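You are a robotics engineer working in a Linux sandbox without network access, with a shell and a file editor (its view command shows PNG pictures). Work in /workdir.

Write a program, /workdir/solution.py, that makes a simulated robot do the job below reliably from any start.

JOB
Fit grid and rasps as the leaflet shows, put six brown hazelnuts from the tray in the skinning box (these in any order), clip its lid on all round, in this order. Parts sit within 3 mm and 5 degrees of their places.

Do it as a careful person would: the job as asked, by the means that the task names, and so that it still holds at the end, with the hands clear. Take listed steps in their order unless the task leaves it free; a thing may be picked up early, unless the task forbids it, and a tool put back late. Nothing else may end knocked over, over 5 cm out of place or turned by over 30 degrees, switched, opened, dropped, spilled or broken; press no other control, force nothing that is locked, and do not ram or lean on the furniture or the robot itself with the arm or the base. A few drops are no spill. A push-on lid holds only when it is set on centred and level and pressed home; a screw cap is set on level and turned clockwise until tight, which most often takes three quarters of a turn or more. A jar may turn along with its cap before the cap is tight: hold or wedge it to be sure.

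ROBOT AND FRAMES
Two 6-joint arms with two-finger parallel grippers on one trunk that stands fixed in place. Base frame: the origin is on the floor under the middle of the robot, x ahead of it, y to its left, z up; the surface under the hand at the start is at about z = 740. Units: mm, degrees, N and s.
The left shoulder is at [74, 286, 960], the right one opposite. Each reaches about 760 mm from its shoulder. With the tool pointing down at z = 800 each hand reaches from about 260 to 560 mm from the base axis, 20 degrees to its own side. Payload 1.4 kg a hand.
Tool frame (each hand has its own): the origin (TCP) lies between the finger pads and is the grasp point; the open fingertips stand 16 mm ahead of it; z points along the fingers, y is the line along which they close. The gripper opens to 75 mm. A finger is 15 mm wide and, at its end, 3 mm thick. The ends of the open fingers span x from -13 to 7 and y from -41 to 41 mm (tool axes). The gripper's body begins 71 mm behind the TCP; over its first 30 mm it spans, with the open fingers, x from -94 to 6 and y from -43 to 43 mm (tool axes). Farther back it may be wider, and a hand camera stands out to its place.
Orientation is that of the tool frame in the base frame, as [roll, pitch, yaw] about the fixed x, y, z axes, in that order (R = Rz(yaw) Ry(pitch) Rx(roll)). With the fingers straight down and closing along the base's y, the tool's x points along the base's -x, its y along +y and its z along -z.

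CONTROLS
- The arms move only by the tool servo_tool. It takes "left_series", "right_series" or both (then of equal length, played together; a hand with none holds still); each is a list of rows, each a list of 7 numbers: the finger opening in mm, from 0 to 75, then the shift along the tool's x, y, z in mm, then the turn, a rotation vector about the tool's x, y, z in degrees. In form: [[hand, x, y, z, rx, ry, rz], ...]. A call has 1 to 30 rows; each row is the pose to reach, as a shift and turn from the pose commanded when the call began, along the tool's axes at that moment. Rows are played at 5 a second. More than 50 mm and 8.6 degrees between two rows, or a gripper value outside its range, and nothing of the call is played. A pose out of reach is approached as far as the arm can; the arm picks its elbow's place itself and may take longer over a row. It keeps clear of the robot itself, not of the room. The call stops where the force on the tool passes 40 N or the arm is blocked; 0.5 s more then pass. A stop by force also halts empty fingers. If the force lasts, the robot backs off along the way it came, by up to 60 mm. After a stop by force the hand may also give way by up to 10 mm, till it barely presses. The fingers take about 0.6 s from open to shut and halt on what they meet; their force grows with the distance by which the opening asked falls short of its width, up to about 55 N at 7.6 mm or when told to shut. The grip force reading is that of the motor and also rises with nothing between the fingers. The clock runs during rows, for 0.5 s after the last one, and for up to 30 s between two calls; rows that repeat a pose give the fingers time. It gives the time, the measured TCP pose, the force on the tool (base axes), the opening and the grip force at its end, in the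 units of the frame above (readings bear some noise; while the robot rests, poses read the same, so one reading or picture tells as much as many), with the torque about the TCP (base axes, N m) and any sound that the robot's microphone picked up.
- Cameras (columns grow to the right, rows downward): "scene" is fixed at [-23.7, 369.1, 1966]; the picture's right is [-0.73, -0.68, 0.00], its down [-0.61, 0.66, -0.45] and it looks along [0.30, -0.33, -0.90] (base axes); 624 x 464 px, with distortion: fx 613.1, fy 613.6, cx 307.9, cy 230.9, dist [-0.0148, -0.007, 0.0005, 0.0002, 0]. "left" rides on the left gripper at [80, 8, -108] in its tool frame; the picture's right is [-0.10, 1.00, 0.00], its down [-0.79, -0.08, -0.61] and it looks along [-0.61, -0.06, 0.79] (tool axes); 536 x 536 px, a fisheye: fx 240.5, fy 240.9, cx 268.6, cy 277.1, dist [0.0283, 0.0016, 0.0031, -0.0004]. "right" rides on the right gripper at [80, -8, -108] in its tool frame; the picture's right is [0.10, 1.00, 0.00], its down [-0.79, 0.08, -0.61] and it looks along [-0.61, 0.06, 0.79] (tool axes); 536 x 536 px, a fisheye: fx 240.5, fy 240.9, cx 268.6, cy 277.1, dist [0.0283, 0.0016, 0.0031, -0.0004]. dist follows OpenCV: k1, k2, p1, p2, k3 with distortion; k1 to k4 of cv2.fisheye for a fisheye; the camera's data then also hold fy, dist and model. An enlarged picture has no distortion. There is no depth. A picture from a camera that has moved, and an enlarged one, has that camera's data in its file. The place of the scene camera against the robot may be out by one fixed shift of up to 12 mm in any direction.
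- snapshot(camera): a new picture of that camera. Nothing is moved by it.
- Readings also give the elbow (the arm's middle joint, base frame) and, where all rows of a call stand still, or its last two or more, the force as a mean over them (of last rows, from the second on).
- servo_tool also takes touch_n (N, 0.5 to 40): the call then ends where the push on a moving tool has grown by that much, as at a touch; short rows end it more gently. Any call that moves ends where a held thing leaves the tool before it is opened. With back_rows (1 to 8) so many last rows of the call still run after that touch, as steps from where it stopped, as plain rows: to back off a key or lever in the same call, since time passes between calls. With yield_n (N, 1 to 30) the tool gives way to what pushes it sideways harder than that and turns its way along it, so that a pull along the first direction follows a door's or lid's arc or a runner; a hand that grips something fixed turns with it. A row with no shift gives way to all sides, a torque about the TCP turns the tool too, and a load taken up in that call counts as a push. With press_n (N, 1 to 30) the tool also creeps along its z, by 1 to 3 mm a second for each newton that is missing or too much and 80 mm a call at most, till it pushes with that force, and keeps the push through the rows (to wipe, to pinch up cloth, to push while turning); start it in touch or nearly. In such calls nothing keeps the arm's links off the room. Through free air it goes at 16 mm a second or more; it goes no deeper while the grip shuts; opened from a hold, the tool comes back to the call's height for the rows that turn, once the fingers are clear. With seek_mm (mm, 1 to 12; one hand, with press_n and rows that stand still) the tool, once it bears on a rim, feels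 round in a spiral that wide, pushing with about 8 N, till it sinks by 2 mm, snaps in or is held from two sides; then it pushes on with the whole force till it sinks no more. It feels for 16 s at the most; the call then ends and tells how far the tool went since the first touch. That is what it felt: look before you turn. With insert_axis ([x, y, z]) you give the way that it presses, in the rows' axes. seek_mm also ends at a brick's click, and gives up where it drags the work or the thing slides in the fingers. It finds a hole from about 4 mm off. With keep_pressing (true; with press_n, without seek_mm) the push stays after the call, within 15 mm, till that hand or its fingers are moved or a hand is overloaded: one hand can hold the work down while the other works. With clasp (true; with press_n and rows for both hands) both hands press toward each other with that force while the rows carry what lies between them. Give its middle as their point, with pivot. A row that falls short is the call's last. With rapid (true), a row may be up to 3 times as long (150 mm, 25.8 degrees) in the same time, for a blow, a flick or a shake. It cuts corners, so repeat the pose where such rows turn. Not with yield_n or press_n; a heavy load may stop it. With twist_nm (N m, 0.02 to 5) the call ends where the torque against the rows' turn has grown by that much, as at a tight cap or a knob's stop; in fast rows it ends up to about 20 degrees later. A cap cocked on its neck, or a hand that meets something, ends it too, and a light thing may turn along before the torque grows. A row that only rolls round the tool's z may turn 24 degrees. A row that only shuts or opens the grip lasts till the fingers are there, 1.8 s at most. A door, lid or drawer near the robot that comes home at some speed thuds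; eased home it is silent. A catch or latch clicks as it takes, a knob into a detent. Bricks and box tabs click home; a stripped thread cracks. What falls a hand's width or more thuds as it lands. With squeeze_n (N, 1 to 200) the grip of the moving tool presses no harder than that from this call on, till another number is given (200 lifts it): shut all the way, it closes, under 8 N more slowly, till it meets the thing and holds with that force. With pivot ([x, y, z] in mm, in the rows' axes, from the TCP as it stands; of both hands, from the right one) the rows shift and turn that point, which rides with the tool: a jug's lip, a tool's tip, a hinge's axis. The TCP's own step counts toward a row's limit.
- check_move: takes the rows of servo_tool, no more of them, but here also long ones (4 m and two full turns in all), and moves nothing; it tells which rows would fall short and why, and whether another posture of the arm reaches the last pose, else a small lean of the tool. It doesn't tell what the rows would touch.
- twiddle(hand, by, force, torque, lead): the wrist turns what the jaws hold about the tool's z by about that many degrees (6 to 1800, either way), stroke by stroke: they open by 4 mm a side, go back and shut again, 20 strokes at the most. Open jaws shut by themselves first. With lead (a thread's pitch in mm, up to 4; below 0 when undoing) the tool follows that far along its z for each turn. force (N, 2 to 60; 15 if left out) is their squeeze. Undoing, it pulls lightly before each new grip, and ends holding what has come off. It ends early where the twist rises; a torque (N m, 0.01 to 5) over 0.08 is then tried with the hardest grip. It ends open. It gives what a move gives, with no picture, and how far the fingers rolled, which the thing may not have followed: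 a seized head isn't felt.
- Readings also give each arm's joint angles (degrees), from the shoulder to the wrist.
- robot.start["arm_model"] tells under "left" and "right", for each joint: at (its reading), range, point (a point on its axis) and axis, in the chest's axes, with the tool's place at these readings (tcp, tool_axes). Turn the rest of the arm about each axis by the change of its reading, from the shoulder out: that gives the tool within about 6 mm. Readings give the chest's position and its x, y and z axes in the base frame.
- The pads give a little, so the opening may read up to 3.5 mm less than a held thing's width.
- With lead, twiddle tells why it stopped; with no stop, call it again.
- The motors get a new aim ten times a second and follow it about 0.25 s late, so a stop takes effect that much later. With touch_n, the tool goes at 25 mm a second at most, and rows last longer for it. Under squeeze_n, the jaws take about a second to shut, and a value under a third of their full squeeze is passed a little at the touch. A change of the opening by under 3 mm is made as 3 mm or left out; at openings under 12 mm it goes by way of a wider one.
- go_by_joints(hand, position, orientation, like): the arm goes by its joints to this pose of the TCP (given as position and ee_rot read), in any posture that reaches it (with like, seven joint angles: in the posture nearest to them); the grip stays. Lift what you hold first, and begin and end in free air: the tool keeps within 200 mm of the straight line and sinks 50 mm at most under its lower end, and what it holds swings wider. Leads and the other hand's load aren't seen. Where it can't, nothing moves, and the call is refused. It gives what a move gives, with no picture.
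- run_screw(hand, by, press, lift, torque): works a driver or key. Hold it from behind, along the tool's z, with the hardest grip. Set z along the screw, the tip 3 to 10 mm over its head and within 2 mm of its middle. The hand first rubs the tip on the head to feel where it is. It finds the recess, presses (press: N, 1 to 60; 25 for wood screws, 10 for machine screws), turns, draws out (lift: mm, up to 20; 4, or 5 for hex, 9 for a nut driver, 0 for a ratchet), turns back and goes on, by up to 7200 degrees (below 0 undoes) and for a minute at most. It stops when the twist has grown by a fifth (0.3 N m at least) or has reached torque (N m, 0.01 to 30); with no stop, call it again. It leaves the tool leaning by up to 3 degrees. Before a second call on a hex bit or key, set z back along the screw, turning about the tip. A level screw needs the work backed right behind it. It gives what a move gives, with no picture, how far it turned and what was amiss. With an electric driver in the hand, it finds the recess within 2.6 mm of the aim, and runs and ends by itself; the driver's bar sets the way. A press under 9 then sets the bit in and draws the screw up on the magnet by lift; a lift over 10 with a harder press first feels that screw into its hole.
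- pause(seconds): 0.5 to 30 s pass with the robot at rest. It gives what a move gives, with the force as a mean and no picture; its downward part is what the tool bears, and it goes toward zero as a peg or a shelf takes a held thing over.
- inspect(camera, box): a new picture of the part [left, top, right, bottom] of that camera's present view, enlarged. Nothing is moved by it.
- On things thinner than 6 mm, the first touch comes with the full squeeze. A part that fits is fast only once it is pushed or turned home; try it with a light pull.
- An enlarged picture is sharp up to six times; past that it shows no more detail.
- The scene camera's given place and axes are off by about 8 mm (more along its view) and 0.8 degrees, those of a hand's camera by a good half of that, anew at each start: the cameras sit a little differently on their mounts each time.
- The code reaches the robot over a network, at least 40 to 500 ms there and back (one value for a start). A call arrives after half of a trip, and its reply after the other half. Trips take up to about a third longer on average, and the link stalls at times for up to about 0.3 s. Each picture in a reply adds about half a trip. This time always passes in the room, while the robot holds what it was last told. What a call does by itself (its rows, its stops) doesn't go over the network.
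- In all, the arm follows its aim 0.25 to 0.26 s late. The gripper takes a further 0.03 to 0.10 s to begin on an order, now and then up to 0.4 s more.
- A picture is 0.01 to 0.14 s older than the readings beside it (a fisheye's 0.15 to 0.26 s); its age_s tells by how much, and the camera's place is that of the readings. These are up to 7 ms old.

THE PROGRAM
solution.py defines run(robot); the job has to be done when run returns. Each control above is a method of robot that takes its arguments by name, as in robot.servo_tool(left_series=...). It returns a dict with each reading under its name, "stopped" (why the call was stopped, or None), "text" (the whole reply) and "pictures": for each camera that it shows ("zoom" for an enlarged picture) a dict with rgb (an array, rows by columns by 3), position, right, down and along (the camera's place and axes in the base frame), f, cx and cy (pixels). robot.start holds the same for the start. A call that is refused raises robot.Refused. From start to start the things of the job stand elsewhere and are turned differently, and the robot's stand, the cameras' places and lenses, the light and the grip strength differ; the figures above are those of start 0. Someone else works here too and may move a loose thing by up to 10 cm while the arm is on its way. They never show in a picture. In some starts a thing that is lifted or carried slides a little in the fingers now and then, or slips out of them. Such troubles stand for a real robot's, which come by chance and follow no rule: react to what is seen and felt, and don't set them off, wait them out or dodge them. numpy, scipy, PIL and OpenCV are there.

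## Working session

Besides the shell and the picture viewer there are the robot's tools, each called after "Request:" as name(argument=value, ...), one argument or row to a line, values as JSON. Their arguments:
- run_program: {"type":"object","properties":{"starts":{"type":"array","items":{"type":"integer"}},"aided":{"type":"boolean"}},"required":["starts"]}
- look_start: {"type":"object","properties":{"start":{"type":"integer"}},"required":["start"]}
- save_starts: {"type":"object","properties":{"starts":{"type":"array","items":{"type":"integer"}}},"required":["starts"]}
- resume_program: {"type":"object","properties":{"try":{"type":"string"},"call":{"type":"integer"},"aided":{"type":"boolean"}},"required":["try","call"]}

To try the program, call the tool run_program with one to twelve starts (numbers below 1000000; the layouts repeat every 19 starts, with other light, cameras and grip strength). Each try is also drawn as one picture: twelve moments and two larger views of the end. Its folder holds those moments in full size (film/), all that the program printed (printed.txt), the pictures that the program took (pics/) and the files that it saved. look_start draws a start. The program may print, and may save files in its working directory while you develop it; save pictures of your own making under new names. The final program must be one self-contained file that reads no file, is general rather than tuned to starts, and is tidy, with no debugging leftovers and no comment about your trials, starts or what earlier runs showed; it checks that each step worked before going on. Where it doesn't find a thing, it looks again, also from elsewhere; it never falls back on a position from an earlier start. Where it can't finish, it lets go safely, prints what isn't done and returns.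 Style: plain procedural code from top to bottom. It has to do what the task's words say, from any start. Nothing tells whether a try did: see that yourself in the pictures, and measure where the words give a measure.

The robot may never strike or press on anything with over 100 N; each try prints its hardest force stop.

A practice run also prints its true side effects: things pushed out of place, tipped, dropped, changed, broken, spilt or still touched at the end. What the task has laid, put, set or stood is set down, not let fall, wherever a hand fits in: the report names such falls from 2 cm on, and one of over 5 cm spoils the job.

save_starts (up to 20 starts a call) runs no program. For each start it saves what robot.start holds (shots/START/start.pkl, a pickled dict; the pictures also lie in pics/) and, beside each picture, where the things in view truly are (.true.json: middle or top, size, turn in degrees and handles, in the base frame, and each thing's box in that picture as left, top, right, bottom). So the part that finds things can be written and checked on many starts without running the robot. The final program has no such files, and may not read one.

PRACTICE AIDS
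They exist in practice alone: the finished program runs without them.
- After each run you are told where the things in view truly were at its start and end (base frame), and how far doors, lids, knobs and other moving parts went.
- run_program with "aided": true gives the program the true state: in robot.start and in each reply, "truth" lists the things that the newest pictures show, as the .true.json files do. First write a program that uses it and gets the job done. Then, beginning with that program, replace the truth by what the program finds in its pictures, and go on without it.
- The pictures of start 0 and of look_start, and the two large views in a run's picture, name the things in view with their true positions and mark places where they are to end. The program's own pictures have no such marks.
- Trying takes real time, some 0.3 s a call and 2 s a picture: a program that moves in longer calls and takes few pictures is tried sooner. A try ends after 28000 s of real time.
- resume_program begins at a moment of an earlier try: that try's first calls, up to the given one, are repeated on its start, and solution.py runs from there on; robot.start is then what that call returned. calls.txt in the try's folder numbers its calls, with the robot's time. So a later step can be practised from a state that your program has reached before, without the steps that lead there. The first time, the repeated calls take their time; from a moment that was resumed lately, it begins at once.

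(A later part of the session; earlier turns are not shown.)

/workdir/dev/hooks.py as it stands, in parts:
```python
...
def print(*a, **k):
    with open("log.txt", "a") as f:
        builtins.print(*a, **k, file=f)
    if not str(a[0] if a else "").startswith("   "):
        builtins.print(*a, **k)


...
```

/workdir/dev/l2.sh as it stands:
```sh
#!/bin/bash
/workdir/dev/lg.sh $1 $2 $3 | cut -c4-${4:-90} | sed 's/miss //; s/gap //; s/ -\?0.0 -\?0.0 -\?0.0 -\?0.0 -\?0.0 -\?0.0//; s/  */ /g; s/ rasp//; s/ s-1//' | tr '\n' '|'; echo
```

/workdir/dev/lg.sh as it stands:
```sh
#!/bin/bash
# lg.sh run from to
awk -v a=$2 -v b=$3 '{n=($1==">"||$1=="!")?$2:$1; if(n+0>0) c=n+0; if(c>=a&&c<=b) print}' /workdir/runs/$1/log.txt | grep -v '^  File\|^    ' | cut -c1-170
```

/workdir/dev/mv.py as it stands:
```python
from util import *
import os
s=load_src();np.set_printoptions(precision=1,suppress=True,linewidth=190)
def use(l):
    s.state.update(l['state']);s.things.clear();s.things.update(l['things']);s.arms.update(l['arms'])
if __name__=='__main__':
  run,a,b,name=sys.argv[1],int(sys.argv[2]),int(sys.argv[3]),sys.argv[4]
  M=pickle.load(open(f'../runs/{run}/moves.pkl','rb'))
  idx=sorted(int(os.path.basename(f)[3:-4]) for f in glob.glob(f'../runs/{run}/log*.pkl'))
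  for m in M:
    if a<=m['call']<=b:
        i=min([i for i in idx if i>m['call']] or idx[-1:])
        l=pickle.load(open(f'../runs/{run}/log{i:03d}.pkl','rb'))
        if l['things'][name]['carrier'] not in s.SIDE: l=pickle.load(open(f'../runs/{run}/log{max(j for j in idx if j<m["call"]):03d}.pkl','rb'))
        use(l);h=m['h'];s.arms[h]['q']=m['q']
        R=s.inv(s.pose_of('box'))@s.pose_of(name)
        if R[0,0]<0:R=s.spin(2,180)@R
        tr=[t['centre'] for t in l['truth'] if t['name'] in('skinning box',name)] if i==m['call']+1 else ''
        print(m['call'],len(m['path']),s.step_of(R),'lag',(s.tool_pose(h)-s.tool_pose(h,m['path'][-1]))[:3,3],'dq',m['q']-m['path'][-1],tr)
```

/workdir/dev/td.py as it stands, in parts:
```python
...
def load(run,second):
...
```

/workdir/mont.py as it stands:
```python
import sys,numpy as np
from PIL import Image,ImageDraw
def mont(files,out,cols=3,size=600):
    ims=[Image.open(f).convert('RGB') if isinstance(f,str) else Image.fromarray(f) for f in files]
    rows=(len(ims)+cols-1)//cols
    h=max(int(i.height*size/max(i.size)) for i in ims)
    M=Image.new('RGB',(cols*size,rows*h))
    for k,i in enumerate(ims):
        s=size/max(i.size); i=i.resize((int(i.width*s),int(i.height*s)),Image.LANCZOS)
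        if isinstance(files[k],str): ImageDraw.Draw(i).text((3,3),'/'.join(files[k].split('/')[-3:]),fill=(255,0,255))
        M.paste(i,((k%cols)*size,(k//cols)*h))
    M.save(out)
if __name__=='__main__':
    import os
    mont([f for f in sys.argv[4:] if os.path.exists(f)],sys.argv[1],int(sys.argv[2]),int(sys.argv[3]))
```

View /workdir/v/a.png

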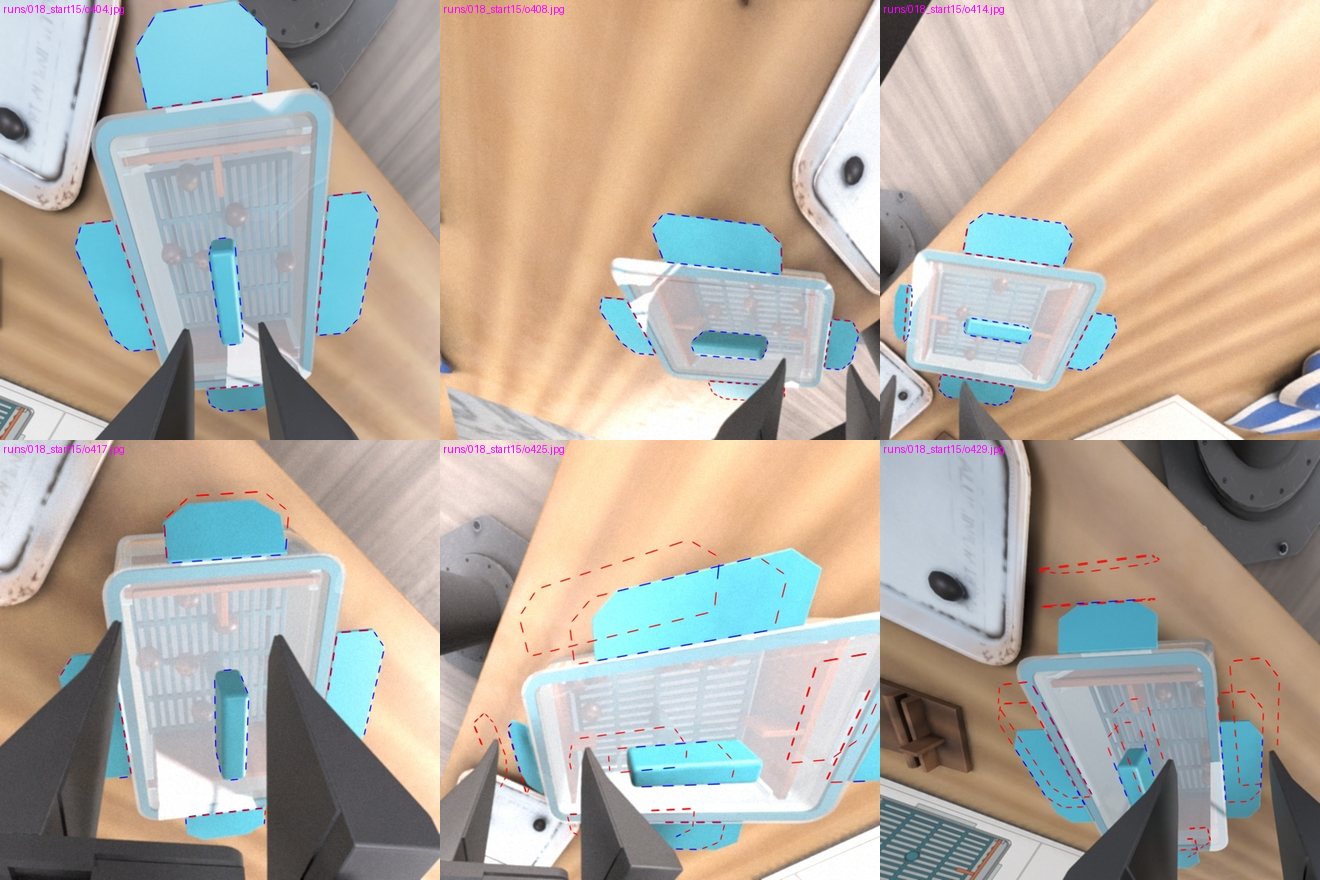

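```bash
cd /workdir && grep -h 'out of reach' runs/018_start15/log.txt | head -3 | cut -c70-; grep -c 'out of reach' runs/01[78]*/log.txt | tr '\n' ' '; grep -h '^   ! ' runs/01[78]*/log.txt | grep -v 'out of reach' | cut -d' ' -f6- | sort | uniq -c; cd dev; python3 - <<'E'
from mv import *
for m in pickle.load(open('../runs/018_start15/moves.pkl','rb')):
    if m['call']==410:print(m['path'][4:].round(),m['q'].round(),m['F'])
    if m['call'] in(411,413):print(m['path'][-1].round(),m['q'].round())
E
```

```text
an: row 7 (row 7: the arm would meet the robot's body; short by 7.0 mm and 2.0 degrees)
an: row 11 (row 11: joint 4 at its end (1 is at the shoulder); short by 2.0 mm and 7.0 degrees)
an: row 2 (row 2: joint 4 at its end (1 is at the shoulder); short by 3.0 mm and 7.0 degrees)
runs/017_start0/log.txt:0 runs/017_start10/log.txt:0 runs/017_start14/log.txt:0 runs/017_start6/log.txt:0 runs/018_start11/log.txt:0 runs/018_start12/log.txt:0 runs/018_start14/log.txt:0 runs/018_start15/log.txt:10 runs/018_start17/log.txt:0 runs/018_start18/log.txt:0 runs/018_start3/log.txt:0       8 None heard: snap
      1 None heard: thud, thud
      4 stopped in row 6 (left hand): the arm was blocked; the commanded pose is now the measured one 
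[[ 65.  42.  91.  43.   1.  67.]
 [ 65.  39.  98.  36.  -1.  66.]
 [ 66.  37. 103.  30.  -2.  66.]
 [ 66.  36. 107.  27.  -3.  65.]
 [ 67.  35. 110.  23.  -4.  65.]
 [ 67.  34. 112.  20.  -4.  65.]
 [ 67.  34. 114.  18.  -5.  65.]
 [ 67.  34. 116.  16.  -5.  65.]
 [ 67.  34. 116.  17.  -5.  65.]
 [ 67.  34. 116.  17.  -5.  65.]] [65. 35. 96. 34. -4. 67.] [-0.8  1.5 12. ]
[ 67.  24. 110.  17. -11.  67.] [65. 34. 87. 36. -6. 67.]
[ 41.  35.  82.  61.  11. -88.] [ 42.  55.  45.  86.  11. -89.]
```

```bash
cd /workdir && dev/l2.sh 018_start11 155 174;dev/l2.sh 018_start11 203 211; dev/l2.sh 018_start15 148 152;  dev/l2.sh 018_start12 66 72; dev/l2.sh 018_start3 186 193;  rm -f v/*; python3 mont.py v/a.png 3 440 runs/018_start11/o{163,174,211}.jpg runs/018_start15/o152.jpg runs/018_start12/o072.jpg $(ls runs/018_start3/o1[89]*.jpg | tail -1)
```

```text
156 l second: ok 1.00/72 s2 1.6 -0.8 -0.8 0.1 -0.0 0.2|> 157 l 2.7 -1.3 1.1 26.6|158 l second: ok 1.00/68 s4 0.3 -2.0 -0.9 -0.2 -0.0 0.1|> 159 l 0.4 0.5 1.8 26.6|> 160 l 0.3 1.1 -0.4 26.6|> 162 l -2.4 1.0 -4.2 2.9 [-220.7 -138.2 47.8]|163 l second: ok 1.00/64 s1 0.6 0.6 -0.5 0.5 0.1 0.0|>> 163 hand_over left second|>> 163 put_down left second|> 165 l -1.0 1.9 0.8 2.9 [-243.5 41.4 23.5]|> 166 l 3.1 -4.3 7.1 2.9 [-251.2 39.4 25.3]|> 167 l 1.2 -0.4 0.6 2.9 [-252.1 38.3 26.1]|> 169 l -0.6 0.4 -1.6 23.0|>> 169 slide_box|174 r second: NO 1.00/45 s47|174 r second: NO 1.00/45 s45|!! 174 RuntimeError("the second isn't where it was") ['fit_part', 'fetch', 'take',|back: the second isn't where it was|
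203 r second: ok 1.00/48 s6 2.2 -1.9 -1.8 -1.3 4.9 3.6|203 r second: ok 0.98/40 s1 0.3 -0.5 1.1 0.3 0.0 0.3|203 r second: ok 1.00/30 s1 -0.7 -0.4 0.5 0.1 0.5 0.0|203 l second: NO 0.00/0|203 l second: ok 1.00/36 s2 -0.3 -0.5 -0.1 -0.0 0.6 0.1|203 r second: ok 0.94/20 s10 -6.1 -0.9 2.2 1.1 2.8 -3.0|203 r second: ok 0.98/26 s3 -0.9 -0.2 -1.0 -0.4 1.1 -0.2|203 r second: ok 1.00/23 s3 -0.3 -0.2 -0.4 -0.1 1.3 -0.1|203 l second: NO 0.00/0|203 l second: ok 1.00/25 s3 -0.5 -0.2 0.3 -0.0 1.3 -0.2|203 r second: ok 0.98/33 s5 -3.1 1.7 -1.5 1.0 -3.8 3.3|203 r second: ok 1.00/30 s1 -0.4 0.4 1.0 -0.3 0.0 0.3|203 r second: ok 0.92/16 s2 1.1 0.3 0.4 -0.1 -1.2 -0.0|203 l second: NO 0.00/0|203 l second: ok 0.91/18 s2 0.5 0.4 -0.1 0.0 -1.1 0.1|203 r second: ok 0.94/30 s11 6.8 0.6 2.1 -1.0 -4.8 -2.6|203 r second: ok 0.98/20 s2 0.6 0.3 -1.1 0.4 0.0 -0.2|203 r second: ok 0.90/17 s3 0.1 0.2 -0.5 0.1 -0.9 -0.1|203 l second: NO 0.00/0|203 l second: ok 0.89/19 s4 0.4 0.2 0.3 0.0 -1.1 -0.0|found lid [553. 386. 740. 0. 0. 99.]; grid [399. 130. 744. 0. -0. -69.]; box [4|>> 203 fit_part second|>> 203 slide_box|205 r second: ok 0.98/43 s2 0.7 0.1 0.9 -0.0 0.2 0.3|> 206 r -1.7 -1.1 -0.0 26.3|207 r second: ok 0.98/37 s2 0.3 -0.5 -1.2 -0.2 -0.1 0.1|> 208 r -0.3 -0.1 -0.1 26.3|> 210 r 0.4 0.5 -0.1 2.9 [-250.9 33.6 64.1]|211 r second: NO 0.39/2|211 r second: NO 0.41/2|211 r second: NO 0.39/2|211 r second: NO 0.39/2|!! 211 RuntimeError("the second isn't seen in the fingers") ['fit_part', 'fetch', |back: the second isn't seen in the fingers|
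> 149 l -1.0 0.3 -0.2 23.8|150 l grid: ok 0.97/180 s3 1.1 2.5 0.3 0.5 -0.2 -1.3|150 l box: ok 0.86/140 s15 1.8 -1.0 -0.4 0.0 -0.0 -1.0|152 l second: NO 0.45/4|152 l second: NO 0.51/5|!! 152 RuntimeError("the second isn't where it was") ['fit_part', 'fetch', 'take',|back: the second isn't where it was|
66 r grid: ok 0.81/185 s1 -1.1 -0.0 0.1 -0.0 -0.1 -0.2|> 67 r -0.5 -0.4 -1.1 34.2|68 r grid: ok 0.78/154 s2 -0.7 -0.1 -0.6 0.0 0.0 0.0|> 69 r 0.2 0.2 -0.2 34.2|> 71 r -2.1 -1.5 -3.7 11.7 [ 68.4 162.4 16.2]|72 r grid: NO 0.56/62|72 r grid: NO 0.56/64|72 r grid: NO 0.57/63|72 r grid: NO 0.57/63|!! 72 RuntimeError("the grid isn't seen in the fingers") ['fit_part', 'fetch', 'lift', |back: the grid isn't seen in the fingers|
187 r second: ok 1.00/37 s2 0.2 1.3 1.3 -0.1 -0.6 0.1|> 188 r 0.4 0.6 -0.5 67.1|189 r second: ok 1.00/47 s2 -1.1 0.5 -1.0 -0.2 0.1 0.2|> 190 r -0.6 1.3 0.8 67.1|> 191 r -0.3 -0.2 0.5 67.1|> 192 r 0.7 0.1 6.8 67.1|!! 193 RuntimeError('the second was missed') ['fit_part', 'fetch', 'take', 'close_|back: the second was missed|
```

View /workdir/v/a.png

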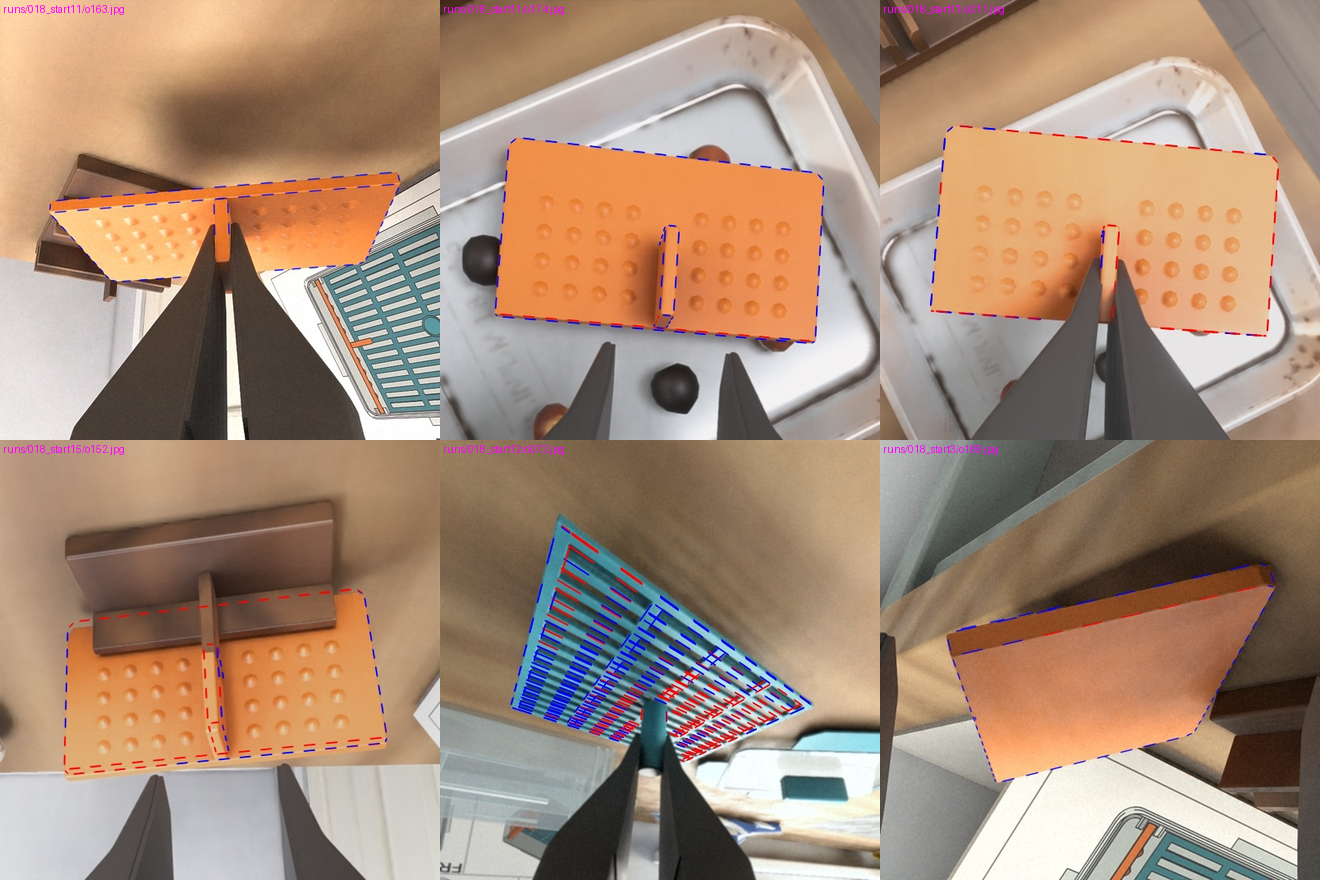

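```bash
cd /workdir/dev && cat > tr.py <<'E'
from util import *
run,name=sys.argv[1:3];a,b=map(int,sys.argv[3:5]);known=[]
for f in sorted(glob.glob(f'../runs/{run}/log*.pkl')):
    if not a<=int(f[-7:-4])<=b:continue
    l=pickle.load(open(f,'rb'))
    for t in l['truth'] or []:
        if t['name']==name and not any(np.abs(np.subtract(k,t['centre'])).max()<2 for k in known):
            known.append(t['centre']);print(l['calls'],*[int(c) for c in t['centre']],'y%d t%d'%(t['yaw'],t['tilt']),end='; ')
print()
E
python3 tr.py 018_start3 'rasp plate' 130 300; python3 - <<'E'
from mv import *
for m in pickle.load(open('../runs/018_start3/moves.pkl','rb')):
    if m['call'] in(193,229):print(m['call'],m['gap'])
E
./l2.sh 018_start3 223 286 70 | sed 's/ second//g; s/ok //g'; ./l2.sh 018_start12 84 89 40|tail -c 600
```

```text
134 516 25 772 y97 t0; 134 622 -336 749 y119 t56; 145 582 25 772 y70 t0; 185 596 34 772 y27 t0; 201 658 -340 752 y54 t90; 231 656 -341 792 y-175 t90; 243 374 -2 752 y-8 t90; 253 582 -125 772 y-91 t0; 263 375 -3 796 y-136 t90; 265 585 -7 859 y88 t0; 267 583 -7 847 y88 t0; 269 583 -7 841 y88 t0; 271 583 -6 830 y88 t0; 273 584 -5 821 y88 t0; 275 583 -5 796 y89 t0; 282 582 -6 772 y89 t0; 
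193 2.6
229 3.1
224 r: 1.00/48 s2 0.8 -0.1 0.8 0.2 -0.1 0.1|> 225 r 0.1 1.3 -1.0 26.0|226 r: 1.00/26 s1 0.0 -0.4 0.2 0.0 0.0 -0.0|> 227 r -0.6 -1.2 0.9 26.0|> 228 r -0.9 -0.1 0.9 26.0|> 230 r -1.1 -0.3 -4.5 3.1 [ -48.7 -389. 43.6]|231 r: 1.00/59 s1 0.3 -0.9 -0.2 -0.1 0.2 0.0|>> 231 hand_over right|>> 231 put_down right|> 234 r -0.2 -1.6 -2.0 3.1 [-134.1 53.4 15.2]|> 235 r 0.0 0.2 0.1 3.1 [-132.8 54.9 11.7]|> 236 r 0.7 -0.2 0.8 3.1 [-132.3 54.3 6.4]|> 237 r 0.4 0.4 2.2 3.1 [-132.4 55. 1.7]|> 238 r 2.7 1.2 7.9 3.1 [-129.7 54.6 2.3]|> 239 r 0.5 -0.4 0.6 3.1 [-129.4 53.9 3. ]|> 241 r 0.3 0.1 -1.3 23.1|>> 241 slide_box|243 r grid: 1.00/83 s3 -0.5 -0.7 -0.7 -0.2 -0.6 -0.1|> 244 r 1.2 -0.3 0.1 34.1|245 r grid: 0.99/79 s3 0.5 -1.3 -0.1 0.0 -0.2 -0.0|> 246 r -0.2 1.3 -0.6 34.1|> 249 r 0.7 5.3 2.4 11.4|> 250 r -0.1 0.3 -0.0 11.4|> 252 r -0.9 -1.3 -2.0 23.5|253 r grid: 1.00/107 s4 8.1 0.5 -0.1 -0.3 -0.1 1.8|253 r box: 0.90/174 s3 -0.6 -0.0 0.3 0.1 -0.2 -0.2|256 r: 1.00/55 s3 -1.3 0.2 1.1 -0.2 1.3 0.3|> 257 r 0.2 0.9 -0.3 26.4|258 r: 1.00/47 s3 -0.1 -1.2 -1.1 -0.2 0.0 0.1|> 259 r 0.5 1.0 -1.1 26.4|> 260 r -0.4 0.3 -1.2 26.4|> 262 r 0.6 -1.5 -0.5 3.1 [ -54.8 -180.2 46.5]|263 r: 1.00/47 s0 0.1 -0.1 -0.3 -0.5 0.0 -0.0|265 r: 1.00/44 s2 -0.1 0.2 -0.2 0.1 0.0 -0.1|265 r box: 0.97/120 s1 -0.6 -0.2 0.3 0.1 0.1 -0.0|> 266 r -0.8 -1.2 -3.1 3.1 [-68.3 -1.1 79.7]|267 r: 1.00/44 s0 -0.1 0.1 -0.1 0.0 0.1 -0.0|267 r box: 0.94/116 s2 -0.4 -0.2 0.4 0.1 -0.0 -0.0|> 268 r -0.8 -1.4 -0.5 3.1 [-68.3 -1.1 73.4]|269 r: 1.00/44 s0 0.1 0.1 -0.0 0.0 -0.2 -0.0|269 r box: 0.96/104 s1 -0.5 -0.0 0.3 0.0 -0.0 0.1|> 270 r -0.4 -0.9 -1.8 3.1 [-69. -0.5 62.2]|271 r: 1.00/38 s0 -0.1 0.0 -0.0 0.0 0.1 0.0|271 r box: 0.93/87 s3 -0.3 -0.4 -0.4 -0.1 0.1 0.2|> 272 r 0.1 -0.1 1.4 3.1 [-69.9 0.4 53.4]|273 r: 1.00/31 s0 -0.1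 0.0 -0.0 0.0 0.1 -0.0|273 r box: 0.93/87 s1 0.1 0.2 0.0 -0.0 -0.0 -0.2|> 274 r -0.6 -0.1 -0.1 3.1 [-69.9 -0.5 27.9]|275 r: 1.00/23 s0|275 r box: 0.80/54 s2 -0.1 0.1 0.1 0.1 -0.1 0.2|> 276 r 1.0 0.4 18.6 3.1 [-70.5 1.4 22.7]|> 278 r -0.4 0.6 2.0 3.1 [-66.7 1.7 17.1]|> 280 r -0.5 -0.9 -3.0 16.9|282 r box: 0.89/159 s2 2.1 -0.1 -0.2 -0.1 -0.2 -0.0|282 r grid: 0.99/143 s1 -0.6 -0.2 0.5 0.4 -0.7 -1.0|282 r first: 1.00/38 s4 -2.0 -1.8 -1.3 -1.0 1.4 0.4|282 r: 1.00/30 s12 -0.6 -1.9 -2.3 -1.0 2.8 0.3|284 r box: 0.85/158 s3 1.5 0.6 0.5 0.0 0.0 -0.1|284 r grid: 0.99/140 s5 -0.8 0.3 0.2 -0.3 0.7 -0.1|284 r first: 1.00/36 s3 0.3 -0.0 1.0 0.6 0.1 -0.3|284 r: 0.85/9 s34 1.0 -1.2 -6.1 -2.1 -0.8 0.1|286 r box: 0.97/230 s1 0.9 0.5 0.2 -0.0 0.0 -0.2|286 r grid: 0.99/116 s1 0.0 0.4 -0.3 -0.1 0.0 0.0|286 r first: 1.00/28 s1 -0.1 -0.1 0.1 -0.0 -0.1 0.0|286 r: 1.00/25 s16 -2.3 -0.8 -3.0 0.0 0.5 0.4|!! 286 RuntimeError("the isn't seated") ['fit_part', 'r|back: the isn't seated|
5 0.4 0.0 |89 r tray: NO 0.61/11 0.0 -0.0 0.|89 l tray: ok 1.00/27 s1 0.4 -0.7 0.2|89 l tray: ok 0.98/50 s1 0.1 -0.0 -0.|89 l lid: ok 1.00/53 s0 -0.4 -0.5 0.4|89 l lid: ok 0.94/40 s0 -0.1 -0.0 0.1|89 l lid: ok 1.00/40 s0 0.0 -0.0 0.0 |89 r lid: ok 0.99/42 s1 0.7 0.6 0.0 0|89 r lid: ok 0.91/38 s0 -0.2 -0.5 0.1|89 l lid: ok 1.00/53 s0 2.1 -1.0 0.3 |89 l lid: ok 0.94/40 s0 0.1 0.0 0.0 -|89 l lid: ok 1.00/40 s0 0.1 -0.0 -0.0|89 r lid: ok 0.99/42 s1 0.8 0.6 0.0 0|89 r lid: ok 0.91/38 s0 -0.1 -0.5 0.1|!! 89 RuntimeError("the second i|found lid [477. 261. 740. -0. -0. 1|back: the second isn't found|
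```

```bash
cd /workdir && ls && wc -l src/* && cat src/a_geom.py src/b_models.py
```

```text
build.py
dev
mont.py
pics
runs
shots
show.py
solution.py
src
start0
v
   90 src/a_geom.py
  100 src/b_models.py
  207 src/c_vision.py
  165 src/d_arm.py
  121 src/e_room.py
  135 src/f_move.py
  138 src/g_look.py
  331 src/h_find.py
  589 src/i_steps.py
   74 src/j_run.py
 1950 total
import itertools

import cv2
import numpy as np
from scipy.spatial import ConvexHull
from scipy.spatial.transform import Rotation

TABLE = 740.0
SIDE = {"left": 1.0, "right": -1.0}
OTHER = {"left": "right", "right": "left"}
DOWN = np.diag([-1.0, 1.0, -1.0, 1.0])
UP = np.array([0.0, 0.0, 1.0])
X, Y, Z = 0, 1, 2
inv = np.linalg.inv
norm = np.linalg.norm

state = {}   # the robot, and the estimate of all errors with its covariance
arms = {}    # for each hand: its readings, its command and its camera
things = {}  # for each thing: its pose and what carries it


# ------------------------------------------------------------------ poses (mm and degrees)

def shift(x=0.0, y=0.0, z=0.0):
    place = np.stack(np.broadcast_arrays(x, y, z), -1)
    T = np.tile(np.eye(4), place.shape[:-1] + (1, 1))
    T[..., :3, 3] = place
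    return T


def spin(axis, angle):
    T = np.tile(np.eye(4), np.shape(angle) + (1, 1))
    i, j = (axis + 1) % 3, (axis + 2) % 3
    T[..., i, i] = T[..., j, j] = cos(angle)
    T[..., j, i], T[..., i, j] = sin(angle), -sin(angle)
    return T


def step_pose(step):
    """Pose of six numbers: a shift and a rotation vector."""
    step = np.array(step, float)
    T = shift(*step.T[:3])
    T[..., :3, :3] = Rotation.from_rotvec(step[..., 3:], degrees=True).as_matrix()
    return T


def step_of(T):
    return np.concatenate([T[..., :3, 3], Rotation.from_matrix(T[..., :3, :3]).as_rotvec(degrees=True)], -1)


def apply(T, points):
    return np.asarray(points, float) @ np.swapaxes(T[..., :3, :3], -1, -2) + (
        T[:3, 3] if T.ndim == 2 else T[..., None, :3, 3])


def sin(angle):
    return np.sin(np.radians(angle))


def cos(angle):
    return np.cos(np.radians(angle))


def angle_of(x, y):
    return np.degrees(np.arctan2(y, x))


def yaw_of(T):
    return angle_of(T[..., 1, 1], -T[..., 0, 1])


def tilt_of(T):
    return np.degrees(np.arccos(np.clip(T[..., 2, 2], -1, 1)))


def upright(T):
    return shift(*T[:2, 3], TABLE) @ spin(Z, yaw_of(T))


def wrap(angle, period=360.0):
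    return (angle + period / 2) % period - period / 2


def unit(v):
    return v / (norm(v, axis=-1, keepdims=True) + 1e-12)


def combinations(*values):
    """All combinations of the values, one flat array for each argument."""
    return [a.ravel() for a in np.meshgrid(*values, indexing="ij")]

# ------------------------------------------------------------------ shapes of the parts (mm)

def block(xs, ys, zs):
    return np.array(list(itertools.product(xs, ys, zs)), float)


def ring(a, b, radius, z, n=4):
    """Corners of a rectangle with half sides a and b and rounded corners, at height z."""
    return np.array([(sx * (a - radius + radius * np.cos(t)), sy * (b - radius + radius * np.sin(t)), z)
                     for sx in (1, -1) for sy in (1, -1) for t in np.linspace(0, np.pi / 2, n + 1)])


def faces_of(corners):
    return np.unique(ConvexHull(corners).equations.round(6), axis=0)


def make_model(colour, solids, lines=(), piece=10.0):
    """A shape made of convex solids, its edges cut into short pieces. Lines are edges seen through it."""
    rows = []
    edges = [(np.array(a, float), np.array(b, float), UP * 0, UP * 0) for a, b in lines]
    for corners in solids:
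        hull = ConvexHull(corners)
        for i, k in itertools.product(range(len(hull.simplices)), range(3)):
            j = hull.neighbors[i, k]
            if j > i and hull.equations[i, :3] @ hull.equations[j, :3] < 0.9999:
                a, b = corners[np.delete(hull.simplices[i], k)]
                edges.append((a, b, hull.equations[i, :3], hull.equations[j, :3]))
    for a, b, first, second in edges:
        n = max(1, round(norm(b - a) / piece))
        if norm(b - a) > 3:
            rows += [(a + (b - a) * (k + 0.5) / n, (b - a) / (2 * n), first, second) for k in range(n)]
    middle, half, first, second = np.array(rows).transpose(1, 0, 2)
    return dict(colour=colour, middle=middle, half=half, first=first, second=second, clear=bool(lines),
                solids=solids, faces=[faces_of(s) for s in solids], corners=np.vstack(solids))


def grid_model():
    bars = [block((-63, 63), (y - 1.5, y + 1.5), (10.5, 11.1)) for y in range(-49, 50, 7)]
    ties = [block((x - 2, x + 2), (-50.5, 50.5), (10.5, 11.1)) for x in (-61, -30.5, 0, 30.5, 61)]
    post = np.vstack([ring(6.6, 6.6, 6.6, 11.1, 3), ring(6.6, 6.6, 6.6, 46.8, 3), ring(5.6, 5.6, 5.6, 47.8, 3)])
    model = make_model("teal", bars + ties + [post], piece=14.0)
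    return dict(model, rough=make_model("teal", [block((-63, 63), (-50.5, 50.5), (8, 11)), post]))


def rasp_model():
    plate = np.vstack([block((-2, 2), (-51, 51), (2.5, 56)), block((-2, 2), (-48.5, 48.5), (0,))])
    return make_model("warm", [plate, block((2, 22), (-2, 2), (30, 56))], piece=7.0)


def flap_corners(half_width):
    """A clip's outer face in its hinge's frame: x points away from the hinge, y along it."""
    return np.vstack([block((-2.5, 17.1), (-half_width, half_width), (0.6, 1)),
                      block((26.2,), (12 - half_width, half_width - 12), (0.6, 1))])


HINGES = [(spin(Z, 90 * k) @ shift((92.5, 62.5)[k % 2], 0, 6), (28, 45)[k % 2]) for k in range(4)]


def lid_model(angles=(0, 0, 0, 0)):
    flaps = [apply(hinge @ spin(Y, angle), flap_corners(half)) for (hinge, half), angle in zip(HINGES, angles)]
    handle = np.vstack([ring(30, 7, 3, 10.2, 2), ring(30, 7, 3, 31, 2), ring(29.1, 6.1, 2.1, 33.1, 2),
                        ring(27, 4, 0.3, 34, 2)])
    return make_model("teal", flaps + [handle])


def mirrored(lines):
    return [(np.multiply(a, m), np.multiply(b, m)) for a, b in lines
            for m in ((1, 1, 1), (-1, 1, 1), (1, -1, 1), (-1, -1, 1))]


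def box_model():
    lines = []
    for inset, z in ((2.0, 69.2), (1.7, 4.5)):
        lines += [((0, 55 - inset, z), (76, 55 - inset, z)), ((85 - inset, 0, z), (85 - inset, 46, z))]
    body = np.vstack([ring(85, 55, 7, 1.8, 3), ring(85, 55, 7, 69.8, 3)])
    lugs = [block((85 * s, 90.7 * s), (-20.8, 20.8), (60.7, 64.5)) for s in (1, -1)]
    lugs += [block((-33.8, 33.8), (55 * s, 60.7 * s), (60.7, 64.5)) for s in (1, -1)]
    return make_model("milky", [body] + lugs, mirrored(lines))


FINGER = [[(5.5, 0, 16), (5.5, 2.9, 16), (-3.3, 2.9, 16), (-3.3, -0.2, 16)],
          [(6.5, 0, 12.2), (6.5, 3.5, 12.2), (-7, 3.5, 12.2), (-7, -0.15, 12.2)],
          [(6.5, 0.7, -10.7), (6.5, 7.6, -10.7), (-29.5, 7.6, -10.7), (-29.5, 0.7, -10.7)],
          [(6.5, 3, -60), (6.5, 27.8, -60), (-97, 27.8, -60), (-97, 3.5, -60)]]


def finger_sections(gap):
    """Four cross-sections of each finger, from the tip to the root, in the tool's frame."""
    return [(np.array(FINGER) + (0, gap / 2, 0)) * (1, side, 1) for side in (1, -1)]


def finger_solids(gap):
    return [np.vstack(part) for finger in finger_sections(gap) for part in (finger[:3], finger[2:])]


MODELS = dict(grid=grid_model(), rasp=rasp_model(), lid=lid_model(), box=box_model(),
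              tray=make_model("pale", [np.vstack([ring(90, 75, 24, 15, 3), ring(78, 63, 14, 0, 3)])]),
              nut=dict(corners=block((-25, 25), (-25, 25), (0,))))
```

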